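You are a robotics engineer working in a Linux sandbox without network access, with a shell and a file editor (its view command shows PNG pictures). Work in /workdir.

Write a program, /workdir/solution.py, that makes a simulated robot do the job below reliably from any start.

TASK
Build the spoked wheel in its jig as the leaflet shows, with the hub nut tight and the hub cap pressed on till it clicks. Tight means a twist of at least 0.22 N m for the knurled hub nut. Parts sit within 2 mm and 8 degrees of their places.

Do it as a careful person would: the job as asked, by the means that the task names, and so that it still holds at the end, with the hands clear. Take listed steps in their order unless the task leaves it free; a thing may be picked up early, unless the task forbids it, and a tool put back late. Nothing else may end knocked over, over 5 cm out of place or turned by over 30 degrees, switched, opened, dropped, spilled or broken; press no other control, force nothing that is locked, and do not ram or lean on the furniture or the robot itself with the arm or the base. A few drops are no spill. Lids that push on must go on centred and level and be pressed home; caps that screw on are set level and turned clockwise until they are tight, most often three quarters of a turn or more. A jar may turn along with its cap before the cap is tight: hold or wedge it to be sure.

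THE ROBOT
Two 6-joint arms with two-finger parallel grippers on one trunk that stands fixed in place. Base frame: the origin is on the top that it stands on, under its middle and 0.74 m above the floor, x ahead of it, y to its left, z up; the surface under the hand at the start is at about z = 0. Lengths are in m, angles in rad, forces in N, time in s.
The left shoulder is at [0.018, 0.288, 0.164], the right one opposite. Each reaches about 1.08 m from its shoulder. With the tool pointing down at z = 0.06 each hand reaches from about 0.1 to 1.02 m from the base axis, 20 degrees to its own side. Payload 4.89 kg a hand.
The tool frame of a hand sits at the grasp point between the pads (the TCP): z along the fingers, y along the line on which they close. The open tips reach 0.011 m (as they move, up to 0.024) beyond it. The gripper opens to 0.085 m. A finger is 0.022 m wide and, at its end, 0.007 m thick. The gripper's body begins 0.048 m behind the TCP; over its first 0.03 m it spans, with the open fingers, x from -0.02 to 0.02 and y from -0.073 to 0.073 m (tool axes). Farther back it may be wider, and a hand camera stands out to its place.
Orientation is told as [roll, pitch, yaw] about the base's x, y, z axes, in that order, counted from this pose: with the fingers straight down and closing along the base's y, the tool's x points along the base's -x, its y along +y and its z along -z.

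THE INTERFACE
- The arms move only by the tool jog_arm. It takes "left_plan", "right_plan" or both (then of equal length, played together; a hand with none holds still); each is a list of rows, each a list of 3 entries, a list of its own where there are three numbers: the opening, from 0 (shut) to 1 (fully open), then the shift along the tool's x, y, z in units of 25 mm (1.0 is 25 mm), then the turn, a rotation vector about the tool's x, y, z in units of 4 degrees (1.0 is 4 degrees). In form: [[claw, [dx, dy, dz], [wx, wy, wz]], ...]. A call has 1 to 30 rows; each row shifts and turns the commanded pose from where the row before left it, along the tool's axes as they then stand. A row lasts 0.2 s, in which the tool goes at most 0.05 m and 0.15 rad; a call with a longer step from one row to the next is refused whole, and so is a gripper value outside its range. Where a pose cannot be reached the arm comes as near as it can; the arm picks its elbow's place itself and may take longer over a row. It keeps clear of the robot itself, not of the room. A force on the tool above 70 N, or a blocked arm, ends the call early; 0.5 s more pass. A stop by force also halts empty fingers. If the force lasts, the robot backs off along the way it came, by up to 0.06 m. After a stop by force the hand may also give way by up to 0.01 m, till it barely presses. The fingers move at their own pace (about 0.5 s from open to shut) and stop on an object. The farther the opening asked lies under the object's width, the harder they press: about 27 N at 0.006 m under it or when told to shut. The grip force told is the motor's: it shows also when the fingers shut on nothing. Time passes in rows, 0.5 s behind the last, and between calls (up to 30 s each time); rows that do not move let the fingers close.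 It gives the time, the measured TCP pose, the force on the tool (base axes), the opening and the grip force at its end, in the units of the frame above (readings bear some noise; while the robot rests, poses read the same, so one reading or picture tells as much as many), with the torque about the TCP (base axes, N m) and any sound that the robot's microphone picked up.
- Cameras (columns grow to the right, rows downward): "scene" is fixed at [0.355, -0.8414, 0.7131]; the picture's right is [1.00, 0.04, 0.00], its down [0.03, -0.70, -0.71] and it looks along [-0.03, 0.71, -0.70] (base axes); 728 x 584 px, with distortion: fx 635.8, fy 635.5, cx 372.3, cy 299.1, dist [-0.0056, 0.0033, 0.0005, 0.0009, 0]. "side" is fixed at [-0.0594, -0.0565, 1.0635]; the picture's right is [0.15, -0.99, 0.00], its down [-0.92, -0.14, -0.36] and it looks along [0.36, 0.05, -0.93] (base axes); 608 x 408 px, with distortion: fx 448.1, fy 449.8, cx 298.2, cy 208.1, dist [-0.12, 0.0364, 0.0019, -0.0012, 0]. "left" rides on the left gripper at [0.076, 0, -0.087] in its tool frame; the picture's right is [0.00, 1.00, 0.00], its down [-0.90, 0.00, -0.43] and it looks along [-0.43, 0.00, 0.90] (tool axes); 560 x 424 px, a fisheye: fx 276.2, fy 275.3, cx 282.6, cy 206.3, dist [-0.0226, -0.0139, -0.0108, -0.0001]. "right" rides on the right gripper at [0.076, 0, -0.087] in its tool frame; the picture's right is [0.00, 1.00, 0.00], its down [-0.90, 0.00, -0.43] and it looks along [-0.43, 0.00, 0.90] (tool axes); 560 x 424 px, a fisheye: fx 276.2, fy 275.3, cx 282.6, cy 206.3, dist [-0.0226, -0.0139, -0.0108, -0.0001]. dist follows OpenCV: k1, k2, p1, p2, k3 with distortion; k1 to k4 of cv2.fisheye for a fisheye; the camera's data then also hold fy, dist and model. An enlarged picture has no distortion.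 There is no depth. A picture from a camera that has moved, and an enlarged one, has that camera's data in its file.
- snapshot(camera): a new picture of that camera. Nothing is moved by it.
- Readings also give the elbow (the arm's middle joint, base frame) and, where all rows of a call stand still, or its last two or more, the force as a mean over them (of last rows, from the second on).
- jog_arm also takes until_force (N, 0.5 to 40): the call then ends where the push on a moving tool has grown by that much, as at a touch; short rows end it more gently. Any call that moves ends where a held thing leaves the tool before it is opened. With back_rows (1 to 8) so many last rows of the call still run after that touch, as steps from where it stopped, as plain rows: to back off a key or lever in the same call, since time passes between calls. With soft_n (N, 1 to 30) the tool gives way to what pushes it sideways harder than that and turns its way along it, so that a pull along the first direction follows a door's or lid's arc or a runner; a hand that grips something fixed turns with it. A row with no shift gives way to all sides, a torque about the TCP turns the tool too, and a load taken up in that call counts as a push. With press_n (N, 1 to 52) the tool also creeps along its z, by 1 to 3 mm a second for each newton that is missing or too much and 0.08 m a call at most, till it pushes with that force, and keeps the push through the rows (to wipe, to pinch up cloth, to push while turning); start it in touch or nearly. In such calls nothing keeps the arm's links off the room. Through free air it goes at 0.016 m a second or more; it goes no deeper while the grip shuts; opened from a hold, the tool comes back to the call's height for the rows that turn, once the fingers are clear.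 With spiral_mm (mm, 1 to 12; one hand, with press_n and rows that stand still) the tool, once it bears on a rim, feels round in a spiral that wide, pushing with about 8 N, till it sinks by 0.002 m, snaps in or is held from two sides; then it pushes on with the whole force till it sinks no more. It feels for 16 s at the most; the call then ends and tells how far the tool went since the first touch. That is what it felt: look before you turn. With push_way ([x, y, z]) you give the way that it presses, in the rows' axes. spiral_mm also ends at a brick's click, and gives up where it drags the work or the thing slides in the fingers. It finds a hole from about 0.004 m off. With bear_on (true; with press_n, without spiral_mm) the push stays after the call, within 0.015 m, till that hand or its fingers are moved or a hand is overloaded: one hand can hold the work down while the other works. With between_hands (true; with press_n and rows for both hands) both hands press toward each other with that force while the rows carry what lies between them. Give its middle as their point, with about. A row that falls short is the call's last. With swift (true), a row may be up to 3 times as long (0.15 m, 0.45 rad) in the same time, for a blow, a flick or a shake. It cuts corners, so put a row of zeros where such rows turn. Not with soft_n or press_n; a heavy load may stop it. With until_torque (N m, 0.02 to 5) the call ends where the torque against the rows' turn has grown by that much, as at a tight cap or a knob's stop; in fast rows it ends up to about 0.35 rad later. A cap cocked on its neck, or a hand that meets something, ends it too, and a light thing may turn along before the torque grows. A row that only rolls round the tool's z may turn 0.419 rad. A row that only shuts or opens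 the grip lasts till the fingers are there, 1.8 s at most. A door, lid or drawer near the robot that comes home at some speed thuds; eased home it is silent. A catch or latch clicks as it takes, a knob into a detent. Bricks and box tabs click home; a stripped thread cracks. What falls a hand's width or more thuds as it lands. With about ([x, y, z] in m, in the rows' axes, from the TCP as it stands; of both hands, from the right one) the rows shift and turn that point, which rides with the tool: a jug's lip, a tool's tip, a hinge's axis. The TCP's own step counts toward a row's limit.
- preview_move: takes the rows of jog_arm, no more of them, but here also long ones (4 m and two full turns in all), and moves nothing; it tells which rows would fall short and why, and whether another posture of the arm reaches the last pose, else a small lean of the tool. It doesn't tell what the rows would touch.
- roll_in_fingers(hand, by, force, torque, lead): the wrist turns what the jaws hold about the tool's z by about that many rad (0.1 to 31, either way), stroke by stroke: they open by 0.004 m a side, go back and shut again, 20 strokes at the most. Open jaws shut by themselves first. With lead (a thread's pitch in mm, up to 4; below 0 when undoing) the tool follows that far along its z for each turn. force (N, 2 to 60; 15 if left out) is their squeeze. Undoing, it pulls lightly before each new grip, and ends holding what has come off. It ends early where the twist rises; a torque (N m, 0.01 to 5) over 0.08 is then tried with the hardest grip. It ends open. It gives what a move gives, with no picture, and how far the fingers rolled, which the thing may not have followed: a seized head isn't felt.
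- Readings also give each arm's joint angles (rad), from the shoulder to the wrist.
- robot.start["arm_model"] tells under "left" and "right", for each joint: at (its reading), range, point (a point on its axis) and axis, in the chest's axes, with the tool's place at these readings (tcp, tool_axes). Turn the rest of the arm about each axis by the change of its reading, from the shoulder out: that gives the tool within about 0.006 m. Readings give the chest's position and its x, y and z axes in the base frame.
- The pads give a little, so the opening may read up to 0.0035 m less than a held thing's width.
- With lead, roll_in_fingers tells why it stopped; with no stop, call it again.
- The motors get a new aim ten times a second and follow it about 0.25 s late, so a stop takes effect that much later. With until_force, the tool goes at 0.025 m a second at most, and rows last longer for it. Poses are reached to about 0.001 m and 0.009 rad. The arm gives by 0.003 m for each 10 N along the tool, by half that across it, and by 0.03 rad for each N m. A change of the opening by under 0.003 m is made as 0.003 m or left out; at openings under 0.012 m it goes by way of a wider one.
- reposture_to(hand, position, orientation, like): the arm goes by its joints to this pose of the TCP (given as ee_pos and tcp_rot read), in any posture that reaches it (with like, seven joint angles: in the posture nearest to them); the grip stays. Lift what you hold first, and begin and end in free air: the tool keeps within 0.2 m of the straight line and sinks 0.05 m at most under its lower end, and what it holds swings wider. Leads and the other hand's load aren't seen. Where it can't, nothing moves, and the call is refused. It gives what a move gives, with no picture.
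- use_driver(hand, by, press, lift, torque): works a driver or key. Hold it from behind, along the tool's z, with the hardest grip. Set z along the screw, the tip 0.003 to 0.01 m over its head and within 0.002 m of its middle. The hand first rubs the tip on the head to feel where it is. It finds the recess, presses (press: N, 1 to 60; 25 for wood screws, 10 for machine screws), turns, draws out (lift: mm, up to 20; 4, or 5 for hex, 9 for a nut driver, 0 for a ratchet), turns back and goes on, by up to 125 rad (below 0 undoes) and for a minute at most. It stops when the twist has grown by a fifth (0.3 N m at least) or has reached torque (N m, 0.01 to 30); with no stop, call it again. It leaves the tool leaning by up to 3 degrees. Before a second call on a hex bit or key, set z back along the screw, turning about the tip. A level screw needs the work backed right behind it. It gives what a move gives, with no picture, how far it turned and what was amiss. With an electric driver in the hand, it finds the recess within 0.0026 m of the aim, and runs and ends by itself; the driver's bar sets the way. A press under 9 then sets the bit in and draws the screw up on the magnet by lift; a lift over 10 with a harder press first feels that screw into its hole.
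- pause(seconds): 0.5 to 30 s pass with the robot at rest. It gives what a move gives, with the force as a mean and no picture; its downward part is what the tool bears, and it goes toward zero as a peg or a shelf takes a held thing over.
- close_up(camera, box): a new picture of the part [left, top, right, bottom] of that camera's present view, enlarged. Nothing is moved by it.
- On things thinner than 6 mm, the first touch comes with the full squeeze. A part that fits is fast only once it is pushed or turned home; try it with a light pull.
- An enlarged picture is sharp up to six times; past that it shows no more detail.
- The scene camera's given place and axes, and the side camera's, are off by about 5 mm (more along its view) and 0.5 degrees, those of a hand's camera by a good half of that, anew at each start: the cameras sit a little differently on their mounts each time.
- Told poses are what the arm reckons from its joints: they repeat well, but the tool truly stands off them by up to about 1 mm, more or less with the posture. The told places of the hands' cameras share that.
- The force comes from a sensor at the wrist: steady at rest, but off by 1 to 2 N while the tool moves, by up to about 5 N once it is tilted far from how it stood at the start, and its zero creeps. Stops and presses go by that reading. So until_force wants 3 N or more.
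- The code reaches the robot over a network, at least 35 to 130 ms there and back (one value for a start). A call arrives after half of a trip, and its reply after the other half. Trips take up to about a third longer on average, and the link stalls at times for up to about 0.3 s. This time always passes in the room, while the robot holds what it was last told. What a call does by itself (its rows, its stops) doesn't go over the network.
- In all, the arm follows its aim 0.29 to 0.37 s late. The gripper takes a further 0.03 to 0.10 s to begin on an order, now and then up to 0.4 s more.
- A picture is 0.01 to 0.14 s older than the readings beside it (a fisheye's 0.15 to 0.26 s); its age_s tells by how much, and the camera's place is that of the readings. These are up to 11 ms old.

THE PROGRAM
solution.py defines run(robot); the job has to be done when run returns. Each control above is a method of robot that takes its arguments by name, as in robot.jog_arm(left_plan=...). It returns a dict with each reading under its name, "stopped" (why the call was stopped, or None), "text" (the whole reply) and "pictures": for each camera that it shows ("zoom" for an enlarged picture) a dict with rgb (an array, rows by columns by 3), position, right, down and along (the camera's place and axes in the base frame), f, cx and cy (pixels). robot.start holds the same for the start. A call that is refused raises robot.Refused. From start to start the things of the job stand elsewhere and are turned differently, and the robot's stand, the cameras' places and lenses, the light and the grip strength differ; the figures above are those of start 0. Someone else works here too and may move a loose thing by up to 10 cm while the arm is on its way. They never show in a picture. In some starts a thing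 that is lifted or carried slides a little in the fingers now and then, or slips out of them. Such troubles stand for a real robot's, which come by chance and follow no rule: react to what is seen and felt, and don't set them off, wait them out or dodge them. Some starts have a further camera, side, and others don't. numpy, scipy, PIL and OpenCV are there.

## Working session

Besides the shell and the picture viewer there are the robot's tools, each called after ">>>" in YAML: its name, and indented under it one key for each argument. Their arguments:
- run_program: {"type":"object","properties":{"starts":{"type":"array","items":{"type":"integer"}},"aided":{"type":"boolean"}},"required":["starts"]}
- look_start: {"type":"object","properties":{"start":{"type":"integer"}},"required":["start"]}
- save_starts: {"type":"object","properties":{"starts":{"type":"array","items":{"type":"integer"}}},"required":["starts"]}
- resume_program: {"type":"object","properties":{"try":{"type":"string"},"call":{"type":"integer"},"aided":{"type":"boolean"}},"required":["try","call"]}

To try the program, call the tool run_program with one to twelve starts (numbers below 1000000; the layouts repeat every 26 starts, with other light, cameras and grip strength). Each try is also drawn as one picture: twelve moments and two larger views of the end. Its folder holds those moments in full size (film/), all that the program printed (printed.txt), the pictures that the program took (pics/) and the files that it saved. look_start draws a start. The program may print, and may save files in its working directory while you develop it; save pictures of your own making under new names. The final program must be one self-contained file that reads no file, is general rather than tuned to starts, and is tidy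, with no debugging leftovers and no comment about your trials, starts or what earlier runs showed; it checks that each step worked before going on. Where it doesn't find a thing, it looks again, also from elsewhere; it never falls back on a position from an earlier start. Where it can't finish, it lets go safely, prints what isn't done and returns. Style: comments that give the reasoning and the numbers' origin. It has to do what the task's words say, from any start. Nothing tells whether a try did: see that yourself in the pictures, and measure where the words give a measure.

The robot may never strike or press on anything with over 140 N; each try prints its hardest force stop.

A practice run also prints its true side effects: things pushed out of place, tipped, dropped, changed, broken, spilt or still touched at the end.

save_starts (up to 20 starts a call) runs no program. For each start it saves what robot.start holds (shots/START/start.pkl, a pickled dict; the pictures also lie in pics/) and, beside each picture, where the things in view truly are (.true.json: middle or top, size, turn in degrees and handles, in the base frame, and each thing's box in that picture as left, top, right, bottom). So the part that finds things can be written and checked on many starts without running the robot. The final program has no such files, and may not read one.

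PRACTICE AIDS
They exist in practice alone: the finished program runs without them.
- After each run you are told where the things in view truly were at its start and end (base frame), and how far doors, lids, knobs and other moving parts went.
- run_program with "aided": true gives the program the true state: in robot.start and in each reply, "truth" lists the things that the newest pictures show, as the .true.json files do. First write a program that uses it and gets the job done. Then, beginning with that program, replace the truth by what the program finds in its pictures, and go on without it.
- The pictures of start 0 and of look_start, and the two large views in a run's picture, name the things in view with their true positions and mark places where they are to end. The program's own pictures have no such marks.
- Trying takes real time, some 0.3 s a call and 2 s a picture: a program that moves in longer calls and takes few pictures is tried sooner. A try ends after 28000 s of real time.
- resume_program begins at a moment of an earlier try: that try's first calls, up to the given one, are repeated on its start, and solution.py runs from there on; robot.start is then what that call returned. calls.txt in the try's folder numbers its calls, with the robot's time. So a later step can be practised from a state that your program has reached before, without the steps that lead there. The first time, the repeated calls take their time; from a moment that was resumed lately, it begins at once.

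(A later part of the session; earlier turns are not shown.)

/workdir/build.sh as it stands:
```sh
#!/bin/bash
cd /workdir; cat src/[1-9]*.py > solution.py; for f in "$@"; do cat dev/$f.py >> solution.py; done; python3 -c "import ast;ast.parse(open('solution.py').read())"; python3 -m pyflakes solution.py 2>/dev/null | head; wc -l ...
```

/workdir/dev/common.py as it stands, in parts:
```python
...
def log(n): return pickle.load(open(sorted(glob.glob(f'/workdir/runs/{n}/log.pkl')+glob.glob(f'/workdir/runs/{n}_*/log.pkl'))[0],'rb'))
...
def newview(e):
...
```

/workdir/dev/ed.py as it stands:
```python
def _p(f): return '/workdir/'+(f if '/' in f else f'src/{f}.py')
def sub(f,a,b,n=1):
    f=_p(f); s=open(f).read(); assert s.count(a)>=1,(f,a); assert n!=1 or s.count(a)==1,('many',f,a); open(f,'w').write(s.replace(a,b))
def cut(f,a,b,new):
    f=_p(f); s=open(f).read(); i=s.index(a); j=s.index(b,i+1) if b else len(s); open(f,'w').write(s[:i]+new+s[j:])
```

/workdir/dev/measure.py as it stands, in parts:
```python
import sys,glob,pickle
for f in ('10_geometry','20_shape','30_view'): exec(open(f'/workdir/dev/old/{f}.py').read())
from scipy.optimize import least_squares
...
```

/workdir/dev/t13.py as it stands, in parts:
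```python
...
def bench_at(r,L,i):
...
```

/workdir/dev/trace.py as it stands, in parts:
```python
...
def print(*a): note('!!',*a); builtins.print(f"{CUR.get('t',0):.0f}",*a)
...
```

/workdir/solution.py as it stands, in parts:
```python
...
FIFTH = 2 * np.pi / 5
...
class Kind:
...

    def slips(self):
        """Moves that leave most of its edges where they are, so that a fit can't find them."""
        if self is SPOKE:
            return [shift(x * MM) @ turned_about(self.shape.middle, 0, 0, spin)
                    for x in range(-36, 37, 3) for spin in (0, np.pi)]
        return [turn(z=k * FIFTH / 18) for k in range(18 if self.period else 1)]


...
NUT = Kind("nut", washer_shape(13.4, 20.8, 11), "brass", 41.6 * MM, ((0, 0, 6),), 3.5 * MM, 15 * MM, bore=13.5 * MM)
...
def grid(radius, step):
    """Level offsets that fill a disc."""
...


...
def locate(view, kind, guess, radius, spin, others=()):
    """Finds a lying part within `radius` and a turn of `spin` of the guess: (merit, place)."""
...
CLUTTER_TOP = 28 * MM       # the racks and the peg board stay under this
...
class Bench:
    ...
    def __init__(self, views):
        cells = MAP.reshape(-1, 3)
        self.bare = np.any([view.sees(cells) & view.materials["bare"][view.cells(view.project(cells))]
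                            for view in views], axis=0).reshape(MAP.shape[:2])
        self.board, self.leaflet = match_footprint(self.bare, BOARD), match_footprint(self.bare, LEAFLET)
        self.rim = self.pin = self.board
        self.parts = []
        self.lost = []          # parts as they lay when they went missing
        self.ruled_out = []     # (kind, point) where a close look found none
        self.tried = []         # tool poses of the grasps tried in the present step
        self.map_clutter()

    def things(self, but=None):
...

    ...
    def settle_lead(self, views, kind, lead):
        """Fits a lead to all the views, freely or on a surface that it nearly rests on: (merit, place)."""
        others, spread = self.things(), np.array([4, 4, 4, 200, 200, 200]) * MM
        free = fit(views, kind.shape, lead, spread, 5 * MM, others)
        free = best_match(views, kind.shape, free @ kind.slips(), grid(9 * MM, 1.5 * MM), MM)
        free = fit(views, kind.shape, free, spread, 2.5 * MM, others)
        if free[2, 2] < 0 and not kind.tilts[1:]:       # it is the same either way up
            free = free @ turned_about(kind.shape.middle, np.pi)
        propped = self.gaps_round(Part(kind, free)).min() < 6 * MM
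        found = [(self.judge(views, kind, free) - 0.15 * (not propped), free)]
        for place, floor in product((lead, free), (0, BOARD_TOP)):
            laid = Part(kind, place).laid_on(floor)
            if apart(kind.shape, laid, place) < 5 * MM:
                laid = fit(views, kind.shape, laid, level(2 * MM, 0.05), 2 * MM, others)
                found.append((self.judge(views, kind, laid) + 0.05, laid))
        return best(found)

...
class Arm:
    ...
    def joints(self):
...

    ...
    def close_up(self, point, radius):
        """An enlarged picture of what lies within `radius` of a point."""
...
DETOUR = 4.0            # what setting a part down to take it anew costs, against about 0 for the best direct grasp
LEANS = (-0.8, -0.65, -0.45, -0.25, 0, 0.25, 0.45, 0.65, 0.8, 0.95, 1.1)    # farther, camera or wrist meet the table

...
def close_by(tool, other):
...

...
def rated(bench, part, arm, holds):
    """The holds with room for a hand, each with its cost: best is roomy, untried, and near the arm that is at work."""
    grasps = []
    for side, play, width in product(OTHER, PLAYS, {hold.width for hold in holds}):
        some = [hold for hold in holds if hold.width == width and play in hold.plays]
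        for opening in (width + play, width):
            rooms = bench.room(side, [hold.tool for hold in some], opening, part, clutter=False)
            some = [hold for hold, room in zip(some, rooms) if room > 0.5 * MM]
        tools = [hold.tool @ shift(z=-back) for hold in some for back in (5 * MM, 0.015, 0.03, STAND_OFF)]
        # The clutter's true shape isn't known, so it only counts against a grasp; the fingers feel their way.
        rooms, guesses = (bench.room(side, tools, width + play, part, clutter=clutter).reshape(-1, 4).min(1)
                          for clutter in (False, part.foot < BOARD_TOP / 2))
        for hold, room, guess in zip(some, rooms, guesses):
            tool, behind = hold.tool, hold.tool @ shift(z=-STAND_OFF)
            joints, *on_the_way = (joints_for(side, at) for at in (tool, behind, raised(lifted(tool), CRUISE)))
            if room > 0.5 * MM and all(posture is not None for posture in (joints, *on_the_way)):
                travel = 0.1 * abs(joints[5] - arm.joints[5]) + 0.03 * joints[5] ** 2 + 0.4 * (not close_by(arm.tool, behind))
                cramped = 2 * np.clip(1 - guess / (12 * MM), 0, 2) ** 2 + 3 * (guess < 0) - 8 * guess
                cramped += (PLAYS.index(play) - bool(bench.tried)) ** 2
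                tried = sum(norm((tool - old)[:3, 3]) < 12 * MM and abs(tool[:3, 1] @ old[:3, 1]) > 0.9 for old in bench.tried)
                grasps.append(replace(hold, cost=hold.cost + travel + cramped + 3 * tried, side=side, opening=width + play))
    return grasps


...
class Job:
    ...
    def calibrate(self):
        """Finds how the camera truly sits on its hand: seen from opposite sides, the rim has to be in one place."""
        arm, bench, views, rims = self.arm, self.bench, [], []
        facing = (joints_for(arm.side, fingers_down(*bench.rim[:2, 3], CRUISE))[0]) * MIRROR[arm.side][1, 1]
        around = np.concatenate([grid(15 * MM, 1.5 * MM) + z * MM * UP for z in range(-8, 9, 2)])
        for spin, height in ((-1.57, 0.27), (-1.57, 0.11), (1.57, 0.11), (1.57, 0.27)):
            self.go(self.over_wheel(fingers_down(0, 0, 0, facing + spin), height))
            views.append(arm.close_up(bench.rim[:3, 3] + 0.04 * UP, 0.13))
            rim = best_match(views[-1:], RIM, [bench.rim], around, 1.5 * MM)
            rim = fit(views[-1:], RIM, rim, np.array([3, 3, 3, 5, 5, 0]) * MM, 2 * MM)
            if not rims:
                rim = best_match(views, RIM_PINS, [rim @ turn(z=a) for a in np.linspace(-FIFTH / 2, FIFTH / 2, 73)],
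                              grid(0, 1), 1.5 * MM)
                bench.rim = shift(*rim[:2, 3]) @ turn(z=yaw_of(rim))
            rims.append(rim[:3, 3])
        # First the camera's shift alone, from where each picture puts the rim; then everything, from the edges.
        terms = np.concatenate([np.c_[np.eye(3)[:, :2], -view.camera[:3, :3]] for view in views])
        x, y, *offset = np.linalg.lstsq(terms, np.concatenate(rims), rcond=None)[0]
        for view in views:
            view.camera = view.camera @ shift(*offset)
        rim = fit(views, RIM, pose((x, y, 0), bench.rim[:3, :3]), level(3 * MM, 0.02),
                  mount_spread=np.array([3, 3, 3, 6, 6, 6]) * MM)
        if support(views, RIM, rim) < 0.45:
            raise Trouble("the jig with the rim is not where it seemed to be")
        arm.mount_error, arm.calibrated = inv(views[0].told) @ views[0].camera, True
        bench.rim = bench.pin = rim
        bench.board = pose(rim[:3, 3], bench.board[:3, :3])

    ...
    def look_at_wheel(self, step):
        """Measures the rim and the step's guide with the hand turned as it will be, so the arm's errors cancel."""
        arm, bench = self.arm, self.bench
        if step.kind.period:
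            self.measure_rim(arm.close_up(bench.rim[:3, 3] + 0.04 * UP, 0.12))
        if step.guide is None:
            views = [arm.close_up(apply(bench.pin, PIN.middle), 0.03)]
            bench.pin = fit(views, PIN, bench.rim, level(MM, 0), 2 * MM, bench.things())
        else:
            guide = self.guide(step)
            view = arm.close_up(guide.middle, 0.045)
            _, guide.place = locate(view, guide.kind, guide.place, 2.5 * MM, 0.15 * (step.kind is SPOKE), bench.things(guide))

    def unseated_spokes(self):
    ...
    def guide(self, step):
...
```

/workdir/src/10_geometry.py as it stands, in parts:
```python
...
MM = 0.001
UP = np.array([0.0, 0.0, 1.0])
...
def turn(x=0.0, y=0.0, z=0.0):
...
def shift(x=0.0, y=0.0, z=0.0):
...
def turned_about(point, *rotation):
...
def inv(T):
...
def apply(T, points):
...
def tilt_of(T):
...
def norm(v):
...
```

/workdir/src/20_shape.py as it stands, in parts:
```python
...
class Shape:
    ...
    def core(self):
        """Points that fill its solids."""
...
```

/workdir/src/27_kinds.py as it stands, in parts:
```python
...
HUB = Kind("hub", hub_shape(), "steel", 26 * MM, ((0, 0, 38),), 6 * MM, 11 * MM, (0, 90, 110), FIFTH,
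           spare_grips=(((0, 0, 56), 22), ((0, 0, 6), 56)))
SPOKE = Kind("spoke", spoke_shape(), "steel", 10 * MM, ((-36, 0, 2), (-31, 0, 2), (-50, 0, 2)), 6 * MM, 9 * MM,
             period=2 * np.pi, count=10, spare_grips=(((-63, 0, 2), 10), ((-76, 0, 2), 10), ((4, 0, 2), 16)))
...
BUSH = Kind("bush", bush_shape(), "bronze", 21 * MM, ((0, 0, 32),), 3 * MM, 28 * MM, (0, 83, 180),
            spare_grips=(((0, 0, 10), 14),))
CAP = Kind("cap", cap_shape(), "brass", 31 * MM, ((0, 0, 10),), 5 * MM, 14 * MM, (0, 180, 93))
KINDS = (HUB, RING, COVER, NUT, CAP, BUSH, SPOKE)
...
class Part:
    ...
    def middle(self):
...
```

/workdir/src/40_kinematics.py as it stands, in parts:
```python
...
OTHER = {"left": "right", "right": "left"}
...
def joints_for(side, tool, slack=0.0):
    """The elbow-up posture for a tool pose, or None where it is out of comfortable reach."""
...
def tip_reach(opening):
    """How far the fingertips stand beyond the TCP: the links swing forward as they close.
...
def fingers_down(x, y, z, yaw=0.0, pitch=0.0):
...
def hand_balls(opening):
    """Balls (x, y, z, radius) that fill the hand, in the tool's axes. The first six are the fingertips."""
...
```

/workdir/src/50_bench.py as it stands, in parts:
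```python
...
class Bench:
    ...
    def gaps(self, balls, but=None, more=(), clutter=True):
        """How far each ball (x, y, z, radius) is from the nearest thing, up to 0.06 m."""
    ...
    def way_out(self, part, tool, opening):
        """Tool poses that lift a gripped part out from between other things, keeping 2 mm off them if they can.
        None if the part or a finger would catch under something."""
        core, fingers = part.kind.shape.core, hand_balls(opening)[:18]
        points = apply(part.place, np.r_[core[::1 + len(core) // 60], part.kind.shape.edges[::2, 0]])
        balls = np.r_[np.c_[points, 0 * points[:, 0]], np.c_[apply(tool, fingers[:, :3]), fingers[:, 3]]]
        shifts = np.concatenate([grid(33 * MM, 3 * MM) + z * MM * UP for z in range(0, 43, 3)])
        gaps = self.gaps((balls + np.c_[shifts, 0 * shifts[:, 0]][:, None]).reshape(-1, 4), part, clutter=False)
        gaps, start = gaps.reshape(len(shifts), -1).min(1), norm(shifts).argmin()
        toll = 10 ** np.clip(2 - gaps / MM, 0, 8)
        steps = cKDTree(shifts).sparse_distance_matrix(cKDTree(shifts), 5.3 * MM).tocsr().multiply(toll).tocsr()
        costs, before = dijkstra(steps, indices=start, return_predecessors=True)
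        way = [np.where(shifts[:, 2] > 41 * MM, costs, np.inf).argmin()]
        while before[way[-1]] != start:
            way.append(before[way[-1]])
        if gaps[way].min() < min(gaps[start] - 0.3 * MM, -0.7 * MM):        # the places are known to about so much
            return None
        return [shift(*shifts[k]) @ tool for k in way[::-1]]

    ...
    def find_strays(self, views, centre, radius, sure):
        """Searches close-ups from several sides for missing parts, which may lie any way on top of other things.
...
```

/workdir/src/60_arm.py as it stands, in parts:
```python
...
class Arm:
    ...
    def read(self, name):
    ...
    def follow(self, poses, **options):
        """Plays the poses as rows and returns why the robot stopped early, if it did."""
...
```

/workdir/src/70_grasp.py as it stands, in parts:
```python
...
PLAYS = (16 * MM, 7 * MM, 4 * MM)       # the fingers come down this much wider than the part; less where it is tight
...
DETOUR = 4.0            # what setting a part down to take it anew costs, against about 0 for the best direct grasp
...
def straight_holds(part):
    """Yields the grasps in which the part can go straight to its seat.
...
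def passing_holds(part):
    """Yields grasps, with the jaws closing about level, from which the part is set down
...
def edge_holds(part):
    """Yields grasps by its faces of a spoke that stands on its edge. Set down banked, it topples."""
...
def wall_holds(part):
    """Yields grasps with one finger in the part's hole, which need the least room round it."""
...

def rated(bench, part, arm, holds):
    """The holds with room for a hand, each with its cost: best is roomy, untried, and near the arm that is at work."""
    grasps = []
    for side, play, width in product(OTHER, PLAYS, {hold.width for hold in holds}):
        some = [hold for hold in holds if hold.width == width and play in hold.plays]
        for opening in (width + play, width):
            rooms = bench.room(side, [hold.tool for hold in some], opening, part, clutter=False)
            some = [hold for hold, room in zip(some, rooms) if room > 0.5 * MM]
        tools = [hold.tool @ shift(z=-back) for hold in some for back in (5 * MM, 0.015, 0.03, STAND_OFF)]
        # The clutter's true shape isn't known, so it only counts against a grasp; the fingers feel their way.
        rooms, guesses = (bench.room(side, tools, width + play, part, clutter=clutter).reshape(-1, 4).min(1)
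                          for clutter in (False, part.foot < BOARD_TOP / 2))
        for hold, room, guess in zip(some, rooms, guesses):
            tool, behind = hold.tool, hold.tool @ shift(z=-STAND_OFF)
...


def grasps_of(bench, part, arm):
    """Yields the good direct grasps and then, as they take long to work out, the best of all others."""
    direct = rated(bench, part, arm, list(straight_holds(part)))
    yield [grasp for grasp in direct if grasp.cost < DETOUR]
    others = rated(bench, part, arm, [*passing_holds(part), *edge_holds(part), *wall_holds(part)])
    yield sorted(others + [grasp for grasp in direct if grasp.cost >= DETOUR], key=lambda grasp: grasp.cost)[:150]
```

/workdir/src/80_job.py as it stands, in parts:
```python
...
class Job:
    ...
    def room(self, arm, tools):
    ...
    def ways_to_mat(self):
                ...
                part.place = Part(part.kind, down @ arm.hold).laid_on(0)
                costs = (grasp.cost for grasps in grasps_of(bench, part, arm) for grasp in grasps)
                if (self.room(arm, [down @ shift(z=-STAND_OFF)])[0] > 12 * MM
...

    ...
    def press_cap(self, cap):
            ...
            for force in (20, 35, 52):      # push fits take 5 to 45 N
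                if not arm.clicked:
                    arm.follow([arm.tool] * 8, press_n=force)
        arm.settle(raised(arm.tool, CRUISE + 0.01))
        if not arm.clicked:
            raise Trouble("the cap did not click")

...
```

View /workdir/view/s.jpg

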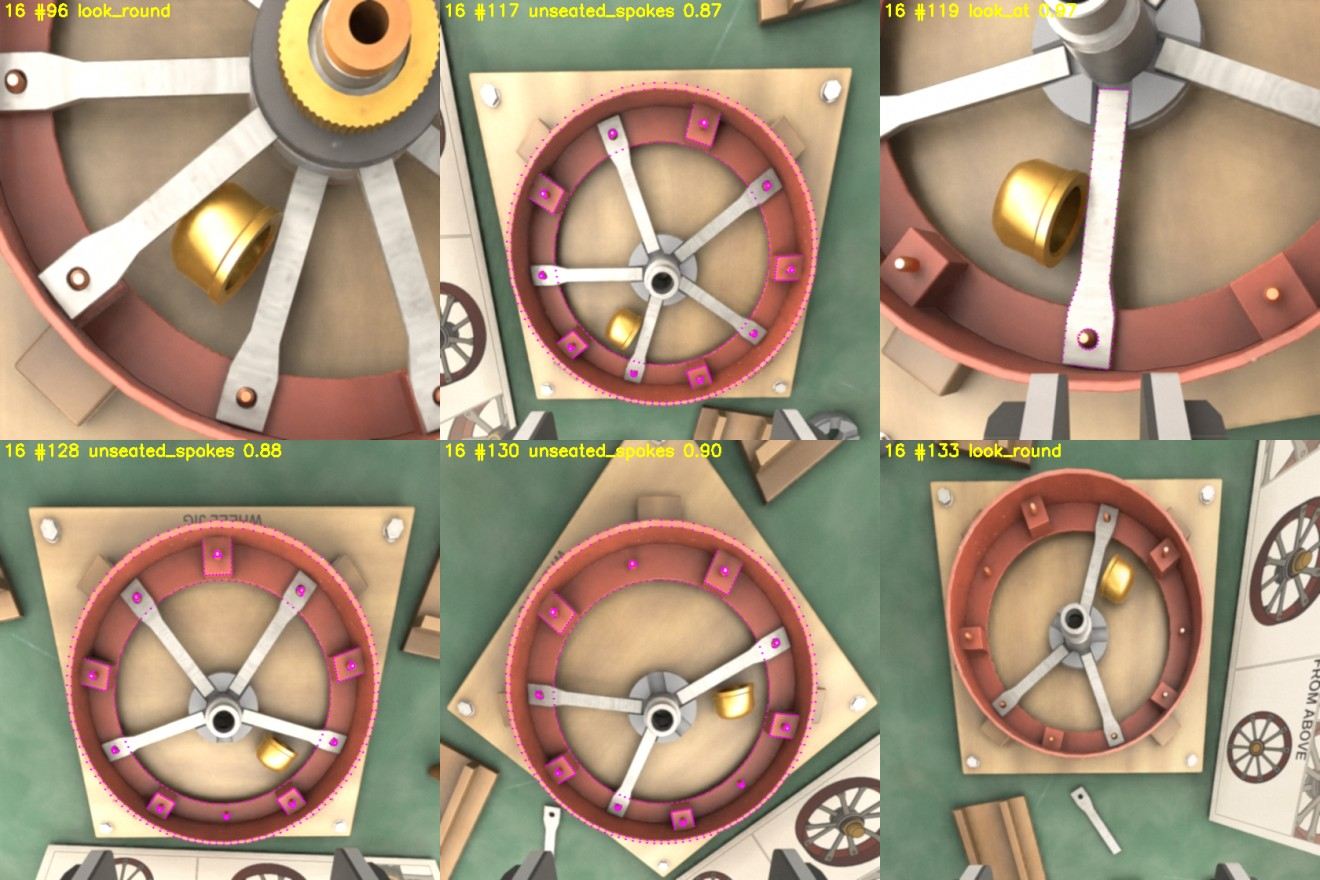

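```bash
cd /workdir && cat > /tmp/e27.py <<'EOF'
exec(open('dev/ed.py').read())
sub('27_kinds','spare_grips=(((0, 0, 10), 14),))','spare_grips=(((0, 0, 10), 14), ((0, 0, 24), 21), ((0, 0, 16), 14), ((0, 0, 40), 21), ((0, 0, 0), 14)))')
sub('27_kinds','5 * MM, 14 * MM, (0, 180, 93))','5 * MM, 14 * MM, (0, 180, 93),\n           spare_grips=(((0, 0, 15), 31), ((0, 0, 19), 31), ((0, 0, 3), 32)))')
sub('50_bench','''        points = apply(part.place, np.r_[core[::1 + len(core) // 60], part.kind.shape.edges[::2, 0]])
''','''        core = core[norm(core[:, :2]) > 4 * MM]     # a pin may stand in a spoke's eye
        points = apply(part.place, np.r_[core[::1 + len(core) // 60], part.kind.shape.edges[::2, 0]])
''')
EOF
python3 /tmp/e27.py; cat > dev/t21.py <<'EOF'
# grasps for a stray as the wheel is dismantled
import sys; a=sys.argv[1:]; sys.argv=['x']; __name__='x'
exec(open('dev/t13.py').read())
r=a[0]; L=log(r); i=int(a[1]); e=L[i]; B=bench_at(r,L,i); V=[newview(L[k]) for k in(i,i+2,i+4)]
B.find_strays(V,e['hunt']['centre'],e['hunt'].get('radius',.14),.35); part=B.parts[-1]
class A: tool=e['tool']; side=e['hand']; joints=joints_for(e['hand'],e['tool'],.05)
while 1:
    t=time.time(); G=sorted(sum(grasps_of(B,part,A),[]),key=lambda g:g.cost); W=[bool(B.way_out(part,g.tool,g.width)) for g in G[:3]]
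    print(r,part.kind.name,sum(p.built for p in B.parts),len(G),W,[(round(float(g.cost),1),(apply(inv(part.place)@g.tool,(0,0,tip_reach(g.width)))*1e3).round().tolist()) for g in G[:1]],round(time.time()-t))
    if any(W): break
    q=max((p for p in B.parts if p.built and p.kind is not HUB),key=lambda p:round(p.middle[2]*200)-norm(p.middle-part.middle))
    if q.kind is SPOKE:
        g=next(iter(sorted(sum(grasps_of(B,q,A),[]),key=lambda g:g.cost)),None); w=g and B.way_out(q,g.tool,g.width); print('   spoke way',w and [((x-g.tool)[:3,3]*1e3).round().astype(int).tolist() for x in w[:4]])
    B.parts.remove(q)
EOF
(for a in "028_start15 183" "028_start16 189"; do timeout 280 python3 dev/t21.py $a 2>&1 | cut -c1-200; done) > /tmp/a.txt & for a in "031_start16 96" "028_start48 162"; do timeout 280 python3 dev/t21.py $a 2>&1 | cut -c1-200; done; wait; cat /tmp/a.txt
```

```text
031_start16 cap 15 0 [] [] 0
031_start16 cap 14 0 [] [] 0
031_start16 cap 13 0 [] [] 1
031_start16 cap 12 0 [] [] 0
   spoke way [[0, 0, 3], [0, 0, 6], [0, -3, 9], [3, -6, 12]]
031_start16 cap 11 0 [] [] 0
   spoke way [[0, 0, 3], [0, 0, 6], [0, 0, 9], [0, 0, 12]]
031_start16 cap 10 0 [] [] 0
   spoke way [[0, 0, 3], [0, 0, 6], [-3, 0, 9], [-3, 0, 12]]
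031_start16 cap 9 0 [] [] 0
   spoke way [[0, 0, 3], [0, 0, 6], [0, 0, 9], [0, 0, 12]]
031_start16 cap 8 0 [] [] 0
   spoke way [[0, 0, 3], [0, 0, 6], [3, 0, 9], [3, 0, 12]]
031_start16 cap 7 0 [] [] 0
031_start16 cap 6 0 [] [] 0
   spoke way [[-3, 0, 3], [-3, 0, 6], [-3, 0, 9], [-3, 0, 12]]
031_start16 cap 5 11 [True, True, True] [(14.1, [4.0, 0.0, 6.0])] 14
028_start48 cap 15 0 [] [] 0
028_start48 cap 14 0 [] [] 0
028_start48 cap 13 0 [] [] 0
028_start48 cap 12 0 [] [] 0
   spoke way [[0, 0, 3], [0, 0, 6], [0, 3, 9], [0, 0, 12]]
028_start48 cap 11 0 [] [] 0
   spoke way [[0, 0, 3], [0, 0, 6], [0, 0, 9], [0, 0, 12]]
028_start48 cap 10 0 [] [] 0
   spoke way [[0, 0, 3], [0, 0, 6], [3, 0, 9], [3, 0, 12]]
028_start48 cap 9 0 [] [] 0
   spoke way [[0, 0, 3], [0, 0, 6], [0, 3, 9], [0, 3, 12]]
028_start48 cap 8 0 [] [] 0
   spoke way [[0, 0, 3], [0, 0, 6], [0, 0, 9], [0, 0, 12]]
028_start48 cap 7 0 [] [] 0
028_start48 cap 6 0 [] [] 0
   spoke way [[0, 0, 3], [0, 0, 6], [0, 0, 9], [0, 0, 12]]
028_start48 cap 5 0 [] [] 0
   spoke way [[0, 0, 3], [0, 0, 6], [3, 3, 9], [6, 6, 9]]
028_start48 cap 4 0 [] [] 0
   spoke way [[0, 0, 3], [0, 0, 6], [0, 0, 9], [0, 0, 12]]
028_start48 cap 3 0 [] [] 0
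   spoke way [[0, 0, 3], [0, 0, 6], [-3, 0, 9], [-3, 0, 12]]
028_start48 cap 2 0 [] [] 0
   spoke way [[0, 0, 3], [0, 0, 6], [0, 0, 9], [0, 0, 12]]
028_start48 cap 1 0 [] [] 0
Traceback (most recent call last):
  File "/workdir/dev/t21.py", line 11, in <module>
    q=max((p for p in B.parts if p.built and p.kind is not HUB),key=lambda p:round(p.middle[2]*200)-norm(p.middle-part.middle))
ValueError: max() iterable argument is empty
028_start15 bush 14 0 [] [] 0
028_start15 bush 13 0 [] [] 0
028_start15 bush 12 0 [] [] 0
   spoke way [[0, 0, 3], [0, 0, 6], [0, 0, 9], [0, 0, 12]]
028_start15 bush 11 4 [True, True, True] [(14.2, [3.0, -1.0, 25.0])] 14
028_start16 bush 14 0 [] [] 1
028_start16 bush 13 0 [] [] 0
028_start16 bush 12 0 [] [] 0
   spoke way [[0, 0, 3], [0, 0, 6], [0, 0, 9], [0, 0, 12]]
028_start16 bush 11 8 [True, True, True] [(14.1, [2.0, -0.0, -2.0])] 18
```

```bash
cd /workdir && cat > dev/t22.py <<'EOF'
import sys; a=sys.argv[1:]; sys.argv=['x']; __name__='x'
exec(open('dev/t13.py').read())
for r,i in(('031_start16',96),('028_start48',162)):
    L=log(r); e=L[i]; B=bench_at(r,L,i); n,P=e['found'][0]; part=Part(KD[n],P); B.parts.append(part); ax=P[:3,2]
    for keep in(15,11,7):
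        built=sorted((p for p in B.parts if p.built),key=lambda p:(p.kind is not HUB)*(round(p.middle[2]*200)-norm(p.middle-part.middle))); B.parts=built[:keep]+[part]; R=[]
        for g,lean,bank,d,skew in product((10,15,19),(-.45,-.25,0,.25,.45),(-.5,-.37,-.25,-.12,0,.12,.25,.37,.5),(5,2),(0,)):
            T=fingers_down(*apply(P,(0,0,g*MM)),np.arctan2(ax[1],ax[0])+skew,lean)@turn(x=bank)@shift(z=d*MM-tip_reach(.031)); out=[]
            for op in(.035,.031):
                b=hand_balls(op)[:24]; b[:,:3]=apply(T,b[:,:3]); G=B.gaps(b,part,clutter=False); out.append((round(float(G.min()*1e3),1),int(G.argmin())//2))
            R.append((min(out),g,lean,bank,d))
        print(r,keep,sorted(R)[::-1][:3],'| d5',max(x for x in R if x[-1]==5))
EOF
python3 dev/t22.py
```

```text
031_start16 15 [((-1.8, 2), 10, -0.45, 0.12, 2), ((-2.6, 3), 10, -0.45, 0.12, 5), ((-3.0, 3), 10, -0.45, 0, 2)] | d5 ((-2.6, 3), 10, -0.45, 0.12, 5)
031_start16 11 [((-0.1, 6), 10, 0.25, 0.12, 2), ((-0.3, 6), 10, 0, 0.12, 2), ((-0.5, 6), 15, 0, 0.12, 2)] | d5 ((-1.2, 6), 15, 0, 0.12, 5)
031_start16 7 [((-0.1, 6), 10, 0.25, 0.12, 2), ((-0.3, 6), 10, 0, 0.12, 2), ((-0.5, 6), 15, 0, 0.12, 2)] | d5 ((-1.2, 6), 15, 0, 0.12, 5)
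028_start48 15 [((2.7, 0), 19, 0, -0.5, 2), ((2.0, 0), 15, 0, -0.5, 2), ((1.6, 6), 15, -0.25, -0.5, 2)] | d5 ((0.1, 0), 19, 0, -0.5, 5)
028_start48 11 [((3.7, 3), 19, 0, -0.5, 2), ((2.9, 2), 19, 0.45, -0.37, 2), ((2.9, 1), 15, 0, -0.5, 2)] | d5 ((1.2, 3), 19, 0, -0.5, 5)
028_start48 7 [((3.7, 3), 19, 0, -0.5, 2), ((2.9, 2), 19, 0.45, -0.37, 2), ((2.9, 1), 15, 0, -0.5, 2)] | d5 ((1.2, 3), 19, 0, -0.5, 5)
```

```bash
cd /workdir && cat > /tmp/e28.py <<'EOF'
exec(open('dev/ed.py').read())
cut('70_grasp','def grasps_of',None,'''def grasps_of(bench, part, arm):
    """Yields the good direct grasps, the best of all others, and the awkward ones. Each list takes long to work out."""
    direct = rated(bench, part, arm, list(straight_holds(part)))
    yield [grasp for grasp in direct if grasp.cost < DETOUR]
    holds = [*passing_holds(part), *edge_holds(part), *wall_holds(part)]
    others = rated(bench, part, arm, holds) + [grasp for grasp in direct if grasp.cost >= DETOUR]
    yield sorted(others, key=lambda grasp: grasp.cost)[:150]
    yield sorted(rated(bench, part, arm, list(awkward_holds(part, holds))), key=lambda grasp: grasp.cost)[:150]


''')
sub('70_grasp','def rated(','''def awkward_holds(part, holds):
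    """Yields the holds banked a little more, and less deep, for a part that lies in a tight corner."""
    backs = (0,) if part.kind is SPOKE else (0, part.kind.depth / 2)
    for hold, bank, back in product(holds, (-0.25, -0.12, 0, 0.12, 0.25), backs):
        tool = hold.tool @ turned_about((tip_reach(hold.width) - part.kind.depth) * UP, bank) @ shift(z=-back)
        yield replace(hold, tool=tool, cost=hold.cost + 2 + abs(bank) + back / MM, plays=PLAYS[1:])


def rated(''')
sub('80_job','for grasps in grasps_of(bench, part, arm) for grasp in grasps)','for grasps in islice(grasps_of(bench, part, arm), 2) for grasp in grasps)')
EOF
python3 /tmp/e28.py; (for a in "028_start15 183" "028_start16 189"; do timeout 280 python3 dev/t21.py $a 2>&1 | tail -1| cut -c1-200; done) > /tmp/a.txt & for a in "031_start16 96" "028_start48 162"; do timeout 280 python3 dev/t21.py $a 2>&1 | tail -1 | cut -c1-200; done; wait; cat /tmp/a.txt
```

```text
028_start15 bush 11 96 [True, True, True] [(13.3, [3.0, -1.0, 24.0])] 23
028_start16 bush 11 158 [True, True, True] [(14.1, [2.0, -0.0, -2.0])] 28
```

```bash
cd /workdir && (timeout 200 python3 -u dev/t21.py 031_start16 96 2>&1 | grep -v "spoke way" | cut -c1-200 > /tmp/a.txt &  timeout 200 python3 -u dev/t21.py 028_start48 162 2>&1 | grep -v "spoke way"| cut -c1-200; wait; cat /tmp/a.txt)
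```

```text
028_start48 cap 15 0 [] [] 3
028_start48 cap 14 0 [] [] 3
028_start48 cap 13 0 [] [] 3
028_start48 cap 12 0 [] [] 3
028_start48 cap 11 0 [] [] 3
028_start48 cap 10 0 [] [] 3
031_start16 cap 15 0 [] [] 3
031_start16 cap 14 0 [] [] 3
031_start16 cap 13 0 [] [] 3
031_start16 cap 12 0 [] [] 3
031_start16 cap 11 0 [] [] 4
031_start16 cap 10 0 [] [] 3
031_start16 cap 9 0 [] [] 3
```

```bash
cd /workdir && cat > dev/t23.py <<'EOF'
import sys; a=sys.argv[1:]; sys.argv=['x']; __name__='x'
exec(open('dev/t13.py').read())
r,i='028_start48',162
L=log(r); e=L[i]; B=bench_at(r,L,i); n,P=e['found'][0]; part=Part(KD[n],P); B.parts.append(part); print(part.middle,np.degrees(tilt_of(P)))
H=list(awkward_holds(part,list(passing_holds(part)))); print(len(H)); R=[]
for h in H:
    b=hand_balls(.035); b[:,:3]=apply(h.tool,b[:,:3]); G=B.gaps(b,part,clutter=False); R.append((G[:18].min(),G.min(),G.argmin(),h))
for f,g,k,h in sorted(R,key=lambda x:-x[0])[:5]: print(round(f*1e3,1),round(g*1e3,1),k,h.tool[:3,2],[B.room(s,[h.tool,h.tool@shift(z=-.1)],.035,part,clutter=False)*1e3 for s in OTHER])
EOF
python3 dev/t23.py
```

```text
[ 0.221 -0.058  0.041] 80.58692060128139
2490
3.3 3.3 6 [-0.276  0.392 -0.878] [array([ 3.254, 52.   ]), array([ 3.254, 52.   ])]
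3.3 3.3 13 [-0.276  0.392 -0.878] [array([ 3.254, 52.   ]), array([-1000.,    52.])]
2.4 2.4 3 [-0.276  0.392 -0.878] [array([ 2.391, 52.   ]), array([ 2.391, 52.   ])]
2.4 2.4 2 [-0.276  0.392 -0.878] [array([ 2.391, 52.   ]), array([-1000.,    52.])]
1.4 1.4 13 [-0.098  0.517 -0.85 ] [array([ 1.408, 52.   ]), array([ 1.408, 52.   ])]
```

```bash
cd /workdir && ./build.sh && awk 'length>120 {print FILENAME":"FNR": "$0}' src/*.py; python3 - <<'EOF'
import re,ast
s=open('/workdir/solution.py').read(); t=ast.parse(s)
names=set()
for n in ast.walk(t):
    if isinstance(n,(ast.FunctionDef,ast.ClassDef)): names.add(n.name)
    if isinstance(n,ast.Name) and isinstance(n.ctx,ast.Store): names.add(n.id)
    if isinstance(n,ast.Attribute) and isinstance(n.ctx,ast.Store): names.add(n.attr)
    if isinstance(n,ast.arg): names.add(n.arg)
    if isinstance(n,ast.alias): names.add(n.asname or n.name)
print([n for n in names if len(re.findall(r'\b'+n+r'\b',s))<2])
EOF
```

```text
2171 solution.py
src/20_shape.py:49:         points = [np.c_[x + r * np.cos(a), y + r * np.sin(a), z + 0 * a] for x, y, _, r, *ends in self.tubes for z in ends]
src/27_kinds.py:51: RING = Kind("ring", ring_shape(), "steel", 56 * MM, ((0, 0, 7),), 5 * MM, 45.5 * MM, (0, 180, 90), FIFTH, bore=13.5 * MM)
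src/70_grasp.py:124:             tool = face @ fingers_down(0, 0, -1.5 * MM, spin) @ shift(0, side * (inner / 2 + kind.width / 4), -tip_reach(0))
src/70_grasp.py:153:                 travel = 0.1 * abs(joints[5] - arm.joints[5]) + 0.03 * joints[5] ** 2 + 0.4 * (not close_by(arm.tool, behind))
src/70_grasp.py:156:                 tried = sum(norm((tool - old)[:3, 3]) < 12 * MM and abs(tool[:3, 1] @ old[:3, 1]) > 0.9 for old in bench.tried)
src/70_grasp.py:157:                 grasps.append(replace(hold, cost=hold.cost + travel + cramped + 3 * tried, side=side, opening=width + play))
src/80_job.py:276:             _, guide.place = locate(view, guide.kind, guide.place, 2.5 * MM, 0.15 * (step.kind is SPOKE), bench.things(guide))
src/80_job.py:316:                    and self.bench.room(grasp.side, pair, grasp.opening, part, clutter=False).min() > 3 * MM for pair in pairs)
src/80_job.py:319:         """Yields (cost, grasp) for the grasps from which a part can be set down or go to the step's seat, best first."""
src/80_job.py:323:                 costs = [grasp.cost + 1.2 * (grasp.side != self.arm.side) for grasp in grasps]      # changing arms is slow
src/80_job.py:360:         sunk = max(-apply(inv(tips) @ part.place, kind.shape.corners)[:, 2].min(), (tips[2, 3] - CLUTTER_TOP) / tips[2, 2])
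src/80_job.py:449:         home = target[2, 3] + (1.8 if kind is NUT else 3) * MM      # from 3 mm it drops in, but the nut has a shoulder there
src/80_job.py:612:         if abs(arm.tool[2, 3] - on_crown[2, 3]) < 2.5 * MM:     # otherwise it is cocked or gone, and is not to be forced
['run']
```

```bash
cd /workdir && cat > /tmp/e29.py <<'EOF'
exec(open('dev/ed.py').read())
sub('10_geometry','import re\n','''"""Builds the spoked wheel in its jig.

The leaflet's order is: hub, five lower spokes, slotted ring, five upper spokes, cover, nut, bush, cap.

Things are found by fitting wire models to the edges in the hand cameras' pictures; the fixed cameras
are too coarse for seats with under 1 mm of play. A survey from above tells roughly where everything
is. Each part is then measured from close by before it is taken, again in the fingers, and once more
in its seat, which it finds by feel. One arm works while the other is parked, except at the nut, where
the other holds the rim. A part that has been moved or has slipped is searched for and taken anew.
"""

import re
''')
sub('20_shape','''        points = [np.c_[x + r * np.cos(a), y + r * np.sin(a), z + 0 * a] for x, y, _, r, *ends in self.tubes for z in ends]
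''','''        points = [np.c_[x + r * np.cos(a), y + r * np.sin(a), z + 0 * a]
                  for x, y, _, r, *ends in self.tubes for z in ends]
''')
sub('27_kinds','(0, 180, 90), FIFTH, bore=13.5 * MM)','(0, 180, 90), FIFTH,\n            bore=13.5 * MM)')
sub('27_kinds','''    def slips(self):''','''    def near_misses(self):''')
sub('50_bench','kind.slips()','kind.near_misses()')
sub('70_grasp','''            tool = face @ fingers_down(0, 0, -1.5 * MM, spin) @ shift(0, side * (inner / 2 + kind.width / 4), -tip_reach(0))
''','''            wall = side * (inner + kind.width / 2) / 2
            tool = face @ fingers_down(0, 0, -1.5 * MM, spin) @ shift(0, wall, -tip_reach(0))
''')
cut('70_grasp','            if room > 0.5 * MM and all(posture','    return grasps','''            if room <= 0.5 * MM or any(posture is None for posture in (joints, *on_the_way)):
                continue
            roll = 0.1 * abs(joints[5] - arm.joints[5]) + 0.03 * joints[5] ** 2
            travel = roll + 0.4 * (not close_by(arm.tool, behind))
            cramped = 2 * np.clip(1 - guess / (12 * MM), 0, 2) ** 2 + 3 * (guess < 0) - 8 * guess
            cramped += (PLAYS.index(play) - bool(bench.tried)) ** 2     # narrower fingers may pass what they met
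            tried = sum(norm((tool - old)[:3, 3]) < 12 * MM and abs(tool[:3, 1] @ old[:3, 1]) > 0.9
                        for old in bench.tried)
            grasps.append(replace(hold, cost=hold.cost + travel + cramped + 3 * tried, side=side, opening=width + play))
''')
sub('80_job','''            view = arm.close_up(guide.middle, 0.045)
            _, guide.place = locate(view, guide.kind, guide.place, 2.5 * MM, 0.15 * (step.kind is SPOKE), bench.things(guide))
''','''            view, spin = arm.close_up(guide.middle, 0.045), 0.15 * (step.kind is SPOKE)
            _, guide.place = locate(view, guide.kind, guide.place, 2.5 * MM, spin, bench.things(guide))
''')
sub('80_job','.min() > 3 * MM for pair in pairs)','.min() > 3 * MM\n                   for pair in pairs)')
sub('80_job','''"""Yields (cost, grasp) for the grasps from which a part can be set down or go to the step's seat, best first."""''','''"""Yields (cost, grasp), best first, for grasps from which a part can be set down or go to the step's seat."""''')
sub('80_job','''                costs = [grasp.cost + 1.2 * (grasp.side != self.arm.side) for grasp in grasps]      # changing arms is slow
''','''                costs = [grasp.cost + CHANGE_OF_ARMS * (grasp.side != self.arm.side) for grasp in grasps]
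''')
sub('70_grasp','LEANS = (','CHANGE_OF_ARMS = 1.2    # and what parking one arm and calling the other costs\nLEANS = (')
sub('80_job','''        sunk = max(-apply(inv(tips) @ part.place, kind.shape.corners)[:, 2].min(), (tips[2, 3] - CLUTTER_TOP) / tips[2, 2])
''','''        sunk = max(-apply(inv(tips) @ part.place, kind.shape.corners)[:, 2].min(),
                   (tips[2, 3] - CLUTTER_TOP) / tips[2, 2])
''')
sub('80_job','''        home = target[2, 3] + (1.8 if kind is NUT else 3) * MM      # from 3 mm it drops in, but the nut has a shoulder there
''','''        # From 3 mm a part sinks in by itself, but the nut meets a shoulder of the hub there.
        home = target[2, 3] + (1.8 if kind is NUT else 3) * MM
''')
sub('80_job','# otherwise it is cocked or gone, and is not to be forced','# else it is cocked or gone, and not to be forced')
sub('80_job','''
                              grid(0, 1), 1.5 * MM)''','''
                                 grid(0, 1), 1.5 * MM)''')
sub('50_bench','# parts as they lay when they went missing','# missing parts, as they were last seen or seemed to be')
EOF
python3 /tmp/e29.py; ./build.sh; awk 'length>120' solution.py; cat runs/02[5-9]*/trace.txt runs/03*/trace.txt | grep -o "| [a-z, ]*\(click\|snap\)[a-z, ]* " | sort | uniq -c; grep -h "click\|snap" runs/025*/trace.txt runs/029*/trace.txt | grep -v "!!" | cut -c1-150; grep -n -i "trial\|earlier\| runs\|start [0-9]" solution.py
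```

```text
2192 solution.py
     14 | snap  
 972.1     * jog_arm 479 {'press_n': 35} | None | snap  [307.6 -35.7 116.8] [-5.4, 7.3, 33.7] [0.2, 0.29, 0.02] 0.0
 942.3     * jog_arm 523 {'press_n': 20} | None | snap  [256.6 -85.5 116.5] [-4.2, 5.4, 20.3] [0.06, -0.07, 0.02] 0.0
 837.2     * jog_arm 540 {'press_n': 20} | None | snap  [306.3 -35.5 116.6] [-5.5, -5.0, 19.9] [-0.06, 0.15, -0.03] 0.0
 892.3     * jog_arm 531 {'press_n': 20} | None | snap  [306.3 -33.7 116.1] [-3.7, 4.5, 19.5] [-0.06, -0.02, 0.04] 0.0
 807.9     * jog_arm 451 {'press_n': 35} | None | snap  [306.4 -35.4 116.8] [-6.9, -6.2, 34.9] [-0.16, 0.15, 0.02] 0.0
 954.1     * jog_arm 480 {'press_n': 35} | None | snap  [306.4 -83.7 116.8] [-7.9, -5.4, 35.2] [-0.18, 0.11, 0.0] 0.0
 764.1     * jog_arm 434 {'press_n': 10, 'spiral_mm': 3} | stopped in row 5 (left hand): it sank and bears again, or is held from two sides; the comma
1471.3     * jog_arm 736 {'press_n': 20} | None | snap  [307.5 -35.5 117.1] [-3.4, 4.5, 21.7] [0.06, 0.13, 0.03] 0.0
 927.7     * jog_arm 502 {'press_n': 35} | None | snap  [305.8 -35.5 116.3] [-7.0, 8.0, 36.5] [0.16, 0.11, 0.03] 0.0
1003.7     * jog_arm 543 {'press_n': 20} | None | snap  [305.3 -35.4 116.3] [-4.3, -4.5, 20.9] [-0.01, 0.08, -0.01] 0.0
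 878.8     * jog_arm 492 {'press_n': 35} | None | snap  [306.8 -34.3 116.8] [-6.7, -6.4, 34.6] [-0.21, 0.24, 0.03] 0.0
802:    for share in (0, 0.33, 0.67, 1):        # the inner link runs from the finger to the palm
941:        # A side wall runs on beside the robot, where an elbow can swing into it, about 20 mm off the table's edge.
```

```bash
cd /workdir && f=$(grep -l "^ 764.1 .*snap" runs/025*/trace.txt); echo $f; tail -12 $f | cut -c1-330; ls $(dirname $f)
```

```text
runs/025_start9/trace.txt
 755.6     #87 in_hand cap [314.9 -82.8 121.4] yaw -0.0 tilt 0.2 sup 0.64 
 755.6     #87 in_hand cap [316.1 -82.3 119.8] yaw -0.2 tilt 0.3 sup 0.79 
 755.6   inhand [-0.6  0.3 -2.6] [ 0.  -0.  -0.1]
 755.6     #88 look_at_wheel bush [307.  -84.2  48.5] yaw 22.4 tilt 0.0 sup 0.93 
 758.5     touch True [ 0.3  0.6 19.8] F [0.3 0.8 0.8]
 764.1     * jog_arm 434 {'press_n': 10, 'spiral_mm': 3} | stopped in row 5 (left hand): it sank and bears again, or is held from two sides; the commanded pose is now the measured one | snap  [305.2 -84.7  99.5] [-0.6, -0.6, 1.6] [-0.04, -0.04, -0.01] 0.0312
 764.1   seated [304.7 -84.5  71.6] yaw -0.2 tilt 0.4 short 1.1
 768.1     #89 check_seat cap [305.6 -84.1  70.5] yaw -0.1 tilt 0.0 sup 0.85 
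 768.1 press_cap cap [305.6 -84.1  70.5] yaw -0.1 tilt 0.0
 774.3     touch True [-0.6  0.6  3.5] F [0.6 0.1 1.5]
 779.5 !! The wheel is built, the nut is tight and the cap has clicked.
 779.5 !! END left 0 cpu 85 refusals 0
bench.pkl
calls.txt
film
film.png
log.pkl
pics
printed.txt
solution.py
trace.txt
```

```bash
cd /workdir && cat > /tmp/e30.py <<'EOF'
exec(open('dev/ed.py').read())
sub('80_job','''                if not arm.clicked:
                    arm.follow([arm.tool] * 8, press_n=force)
''','''                arm.follow([arm.tool] * 8, press_n=force)
                if arm.clicked:
                    break
''')
EOF
python3 /tmp/e30.py; ./build.sh; cp -r src dev/old/src_032
```

```text
2193 solution.py
```

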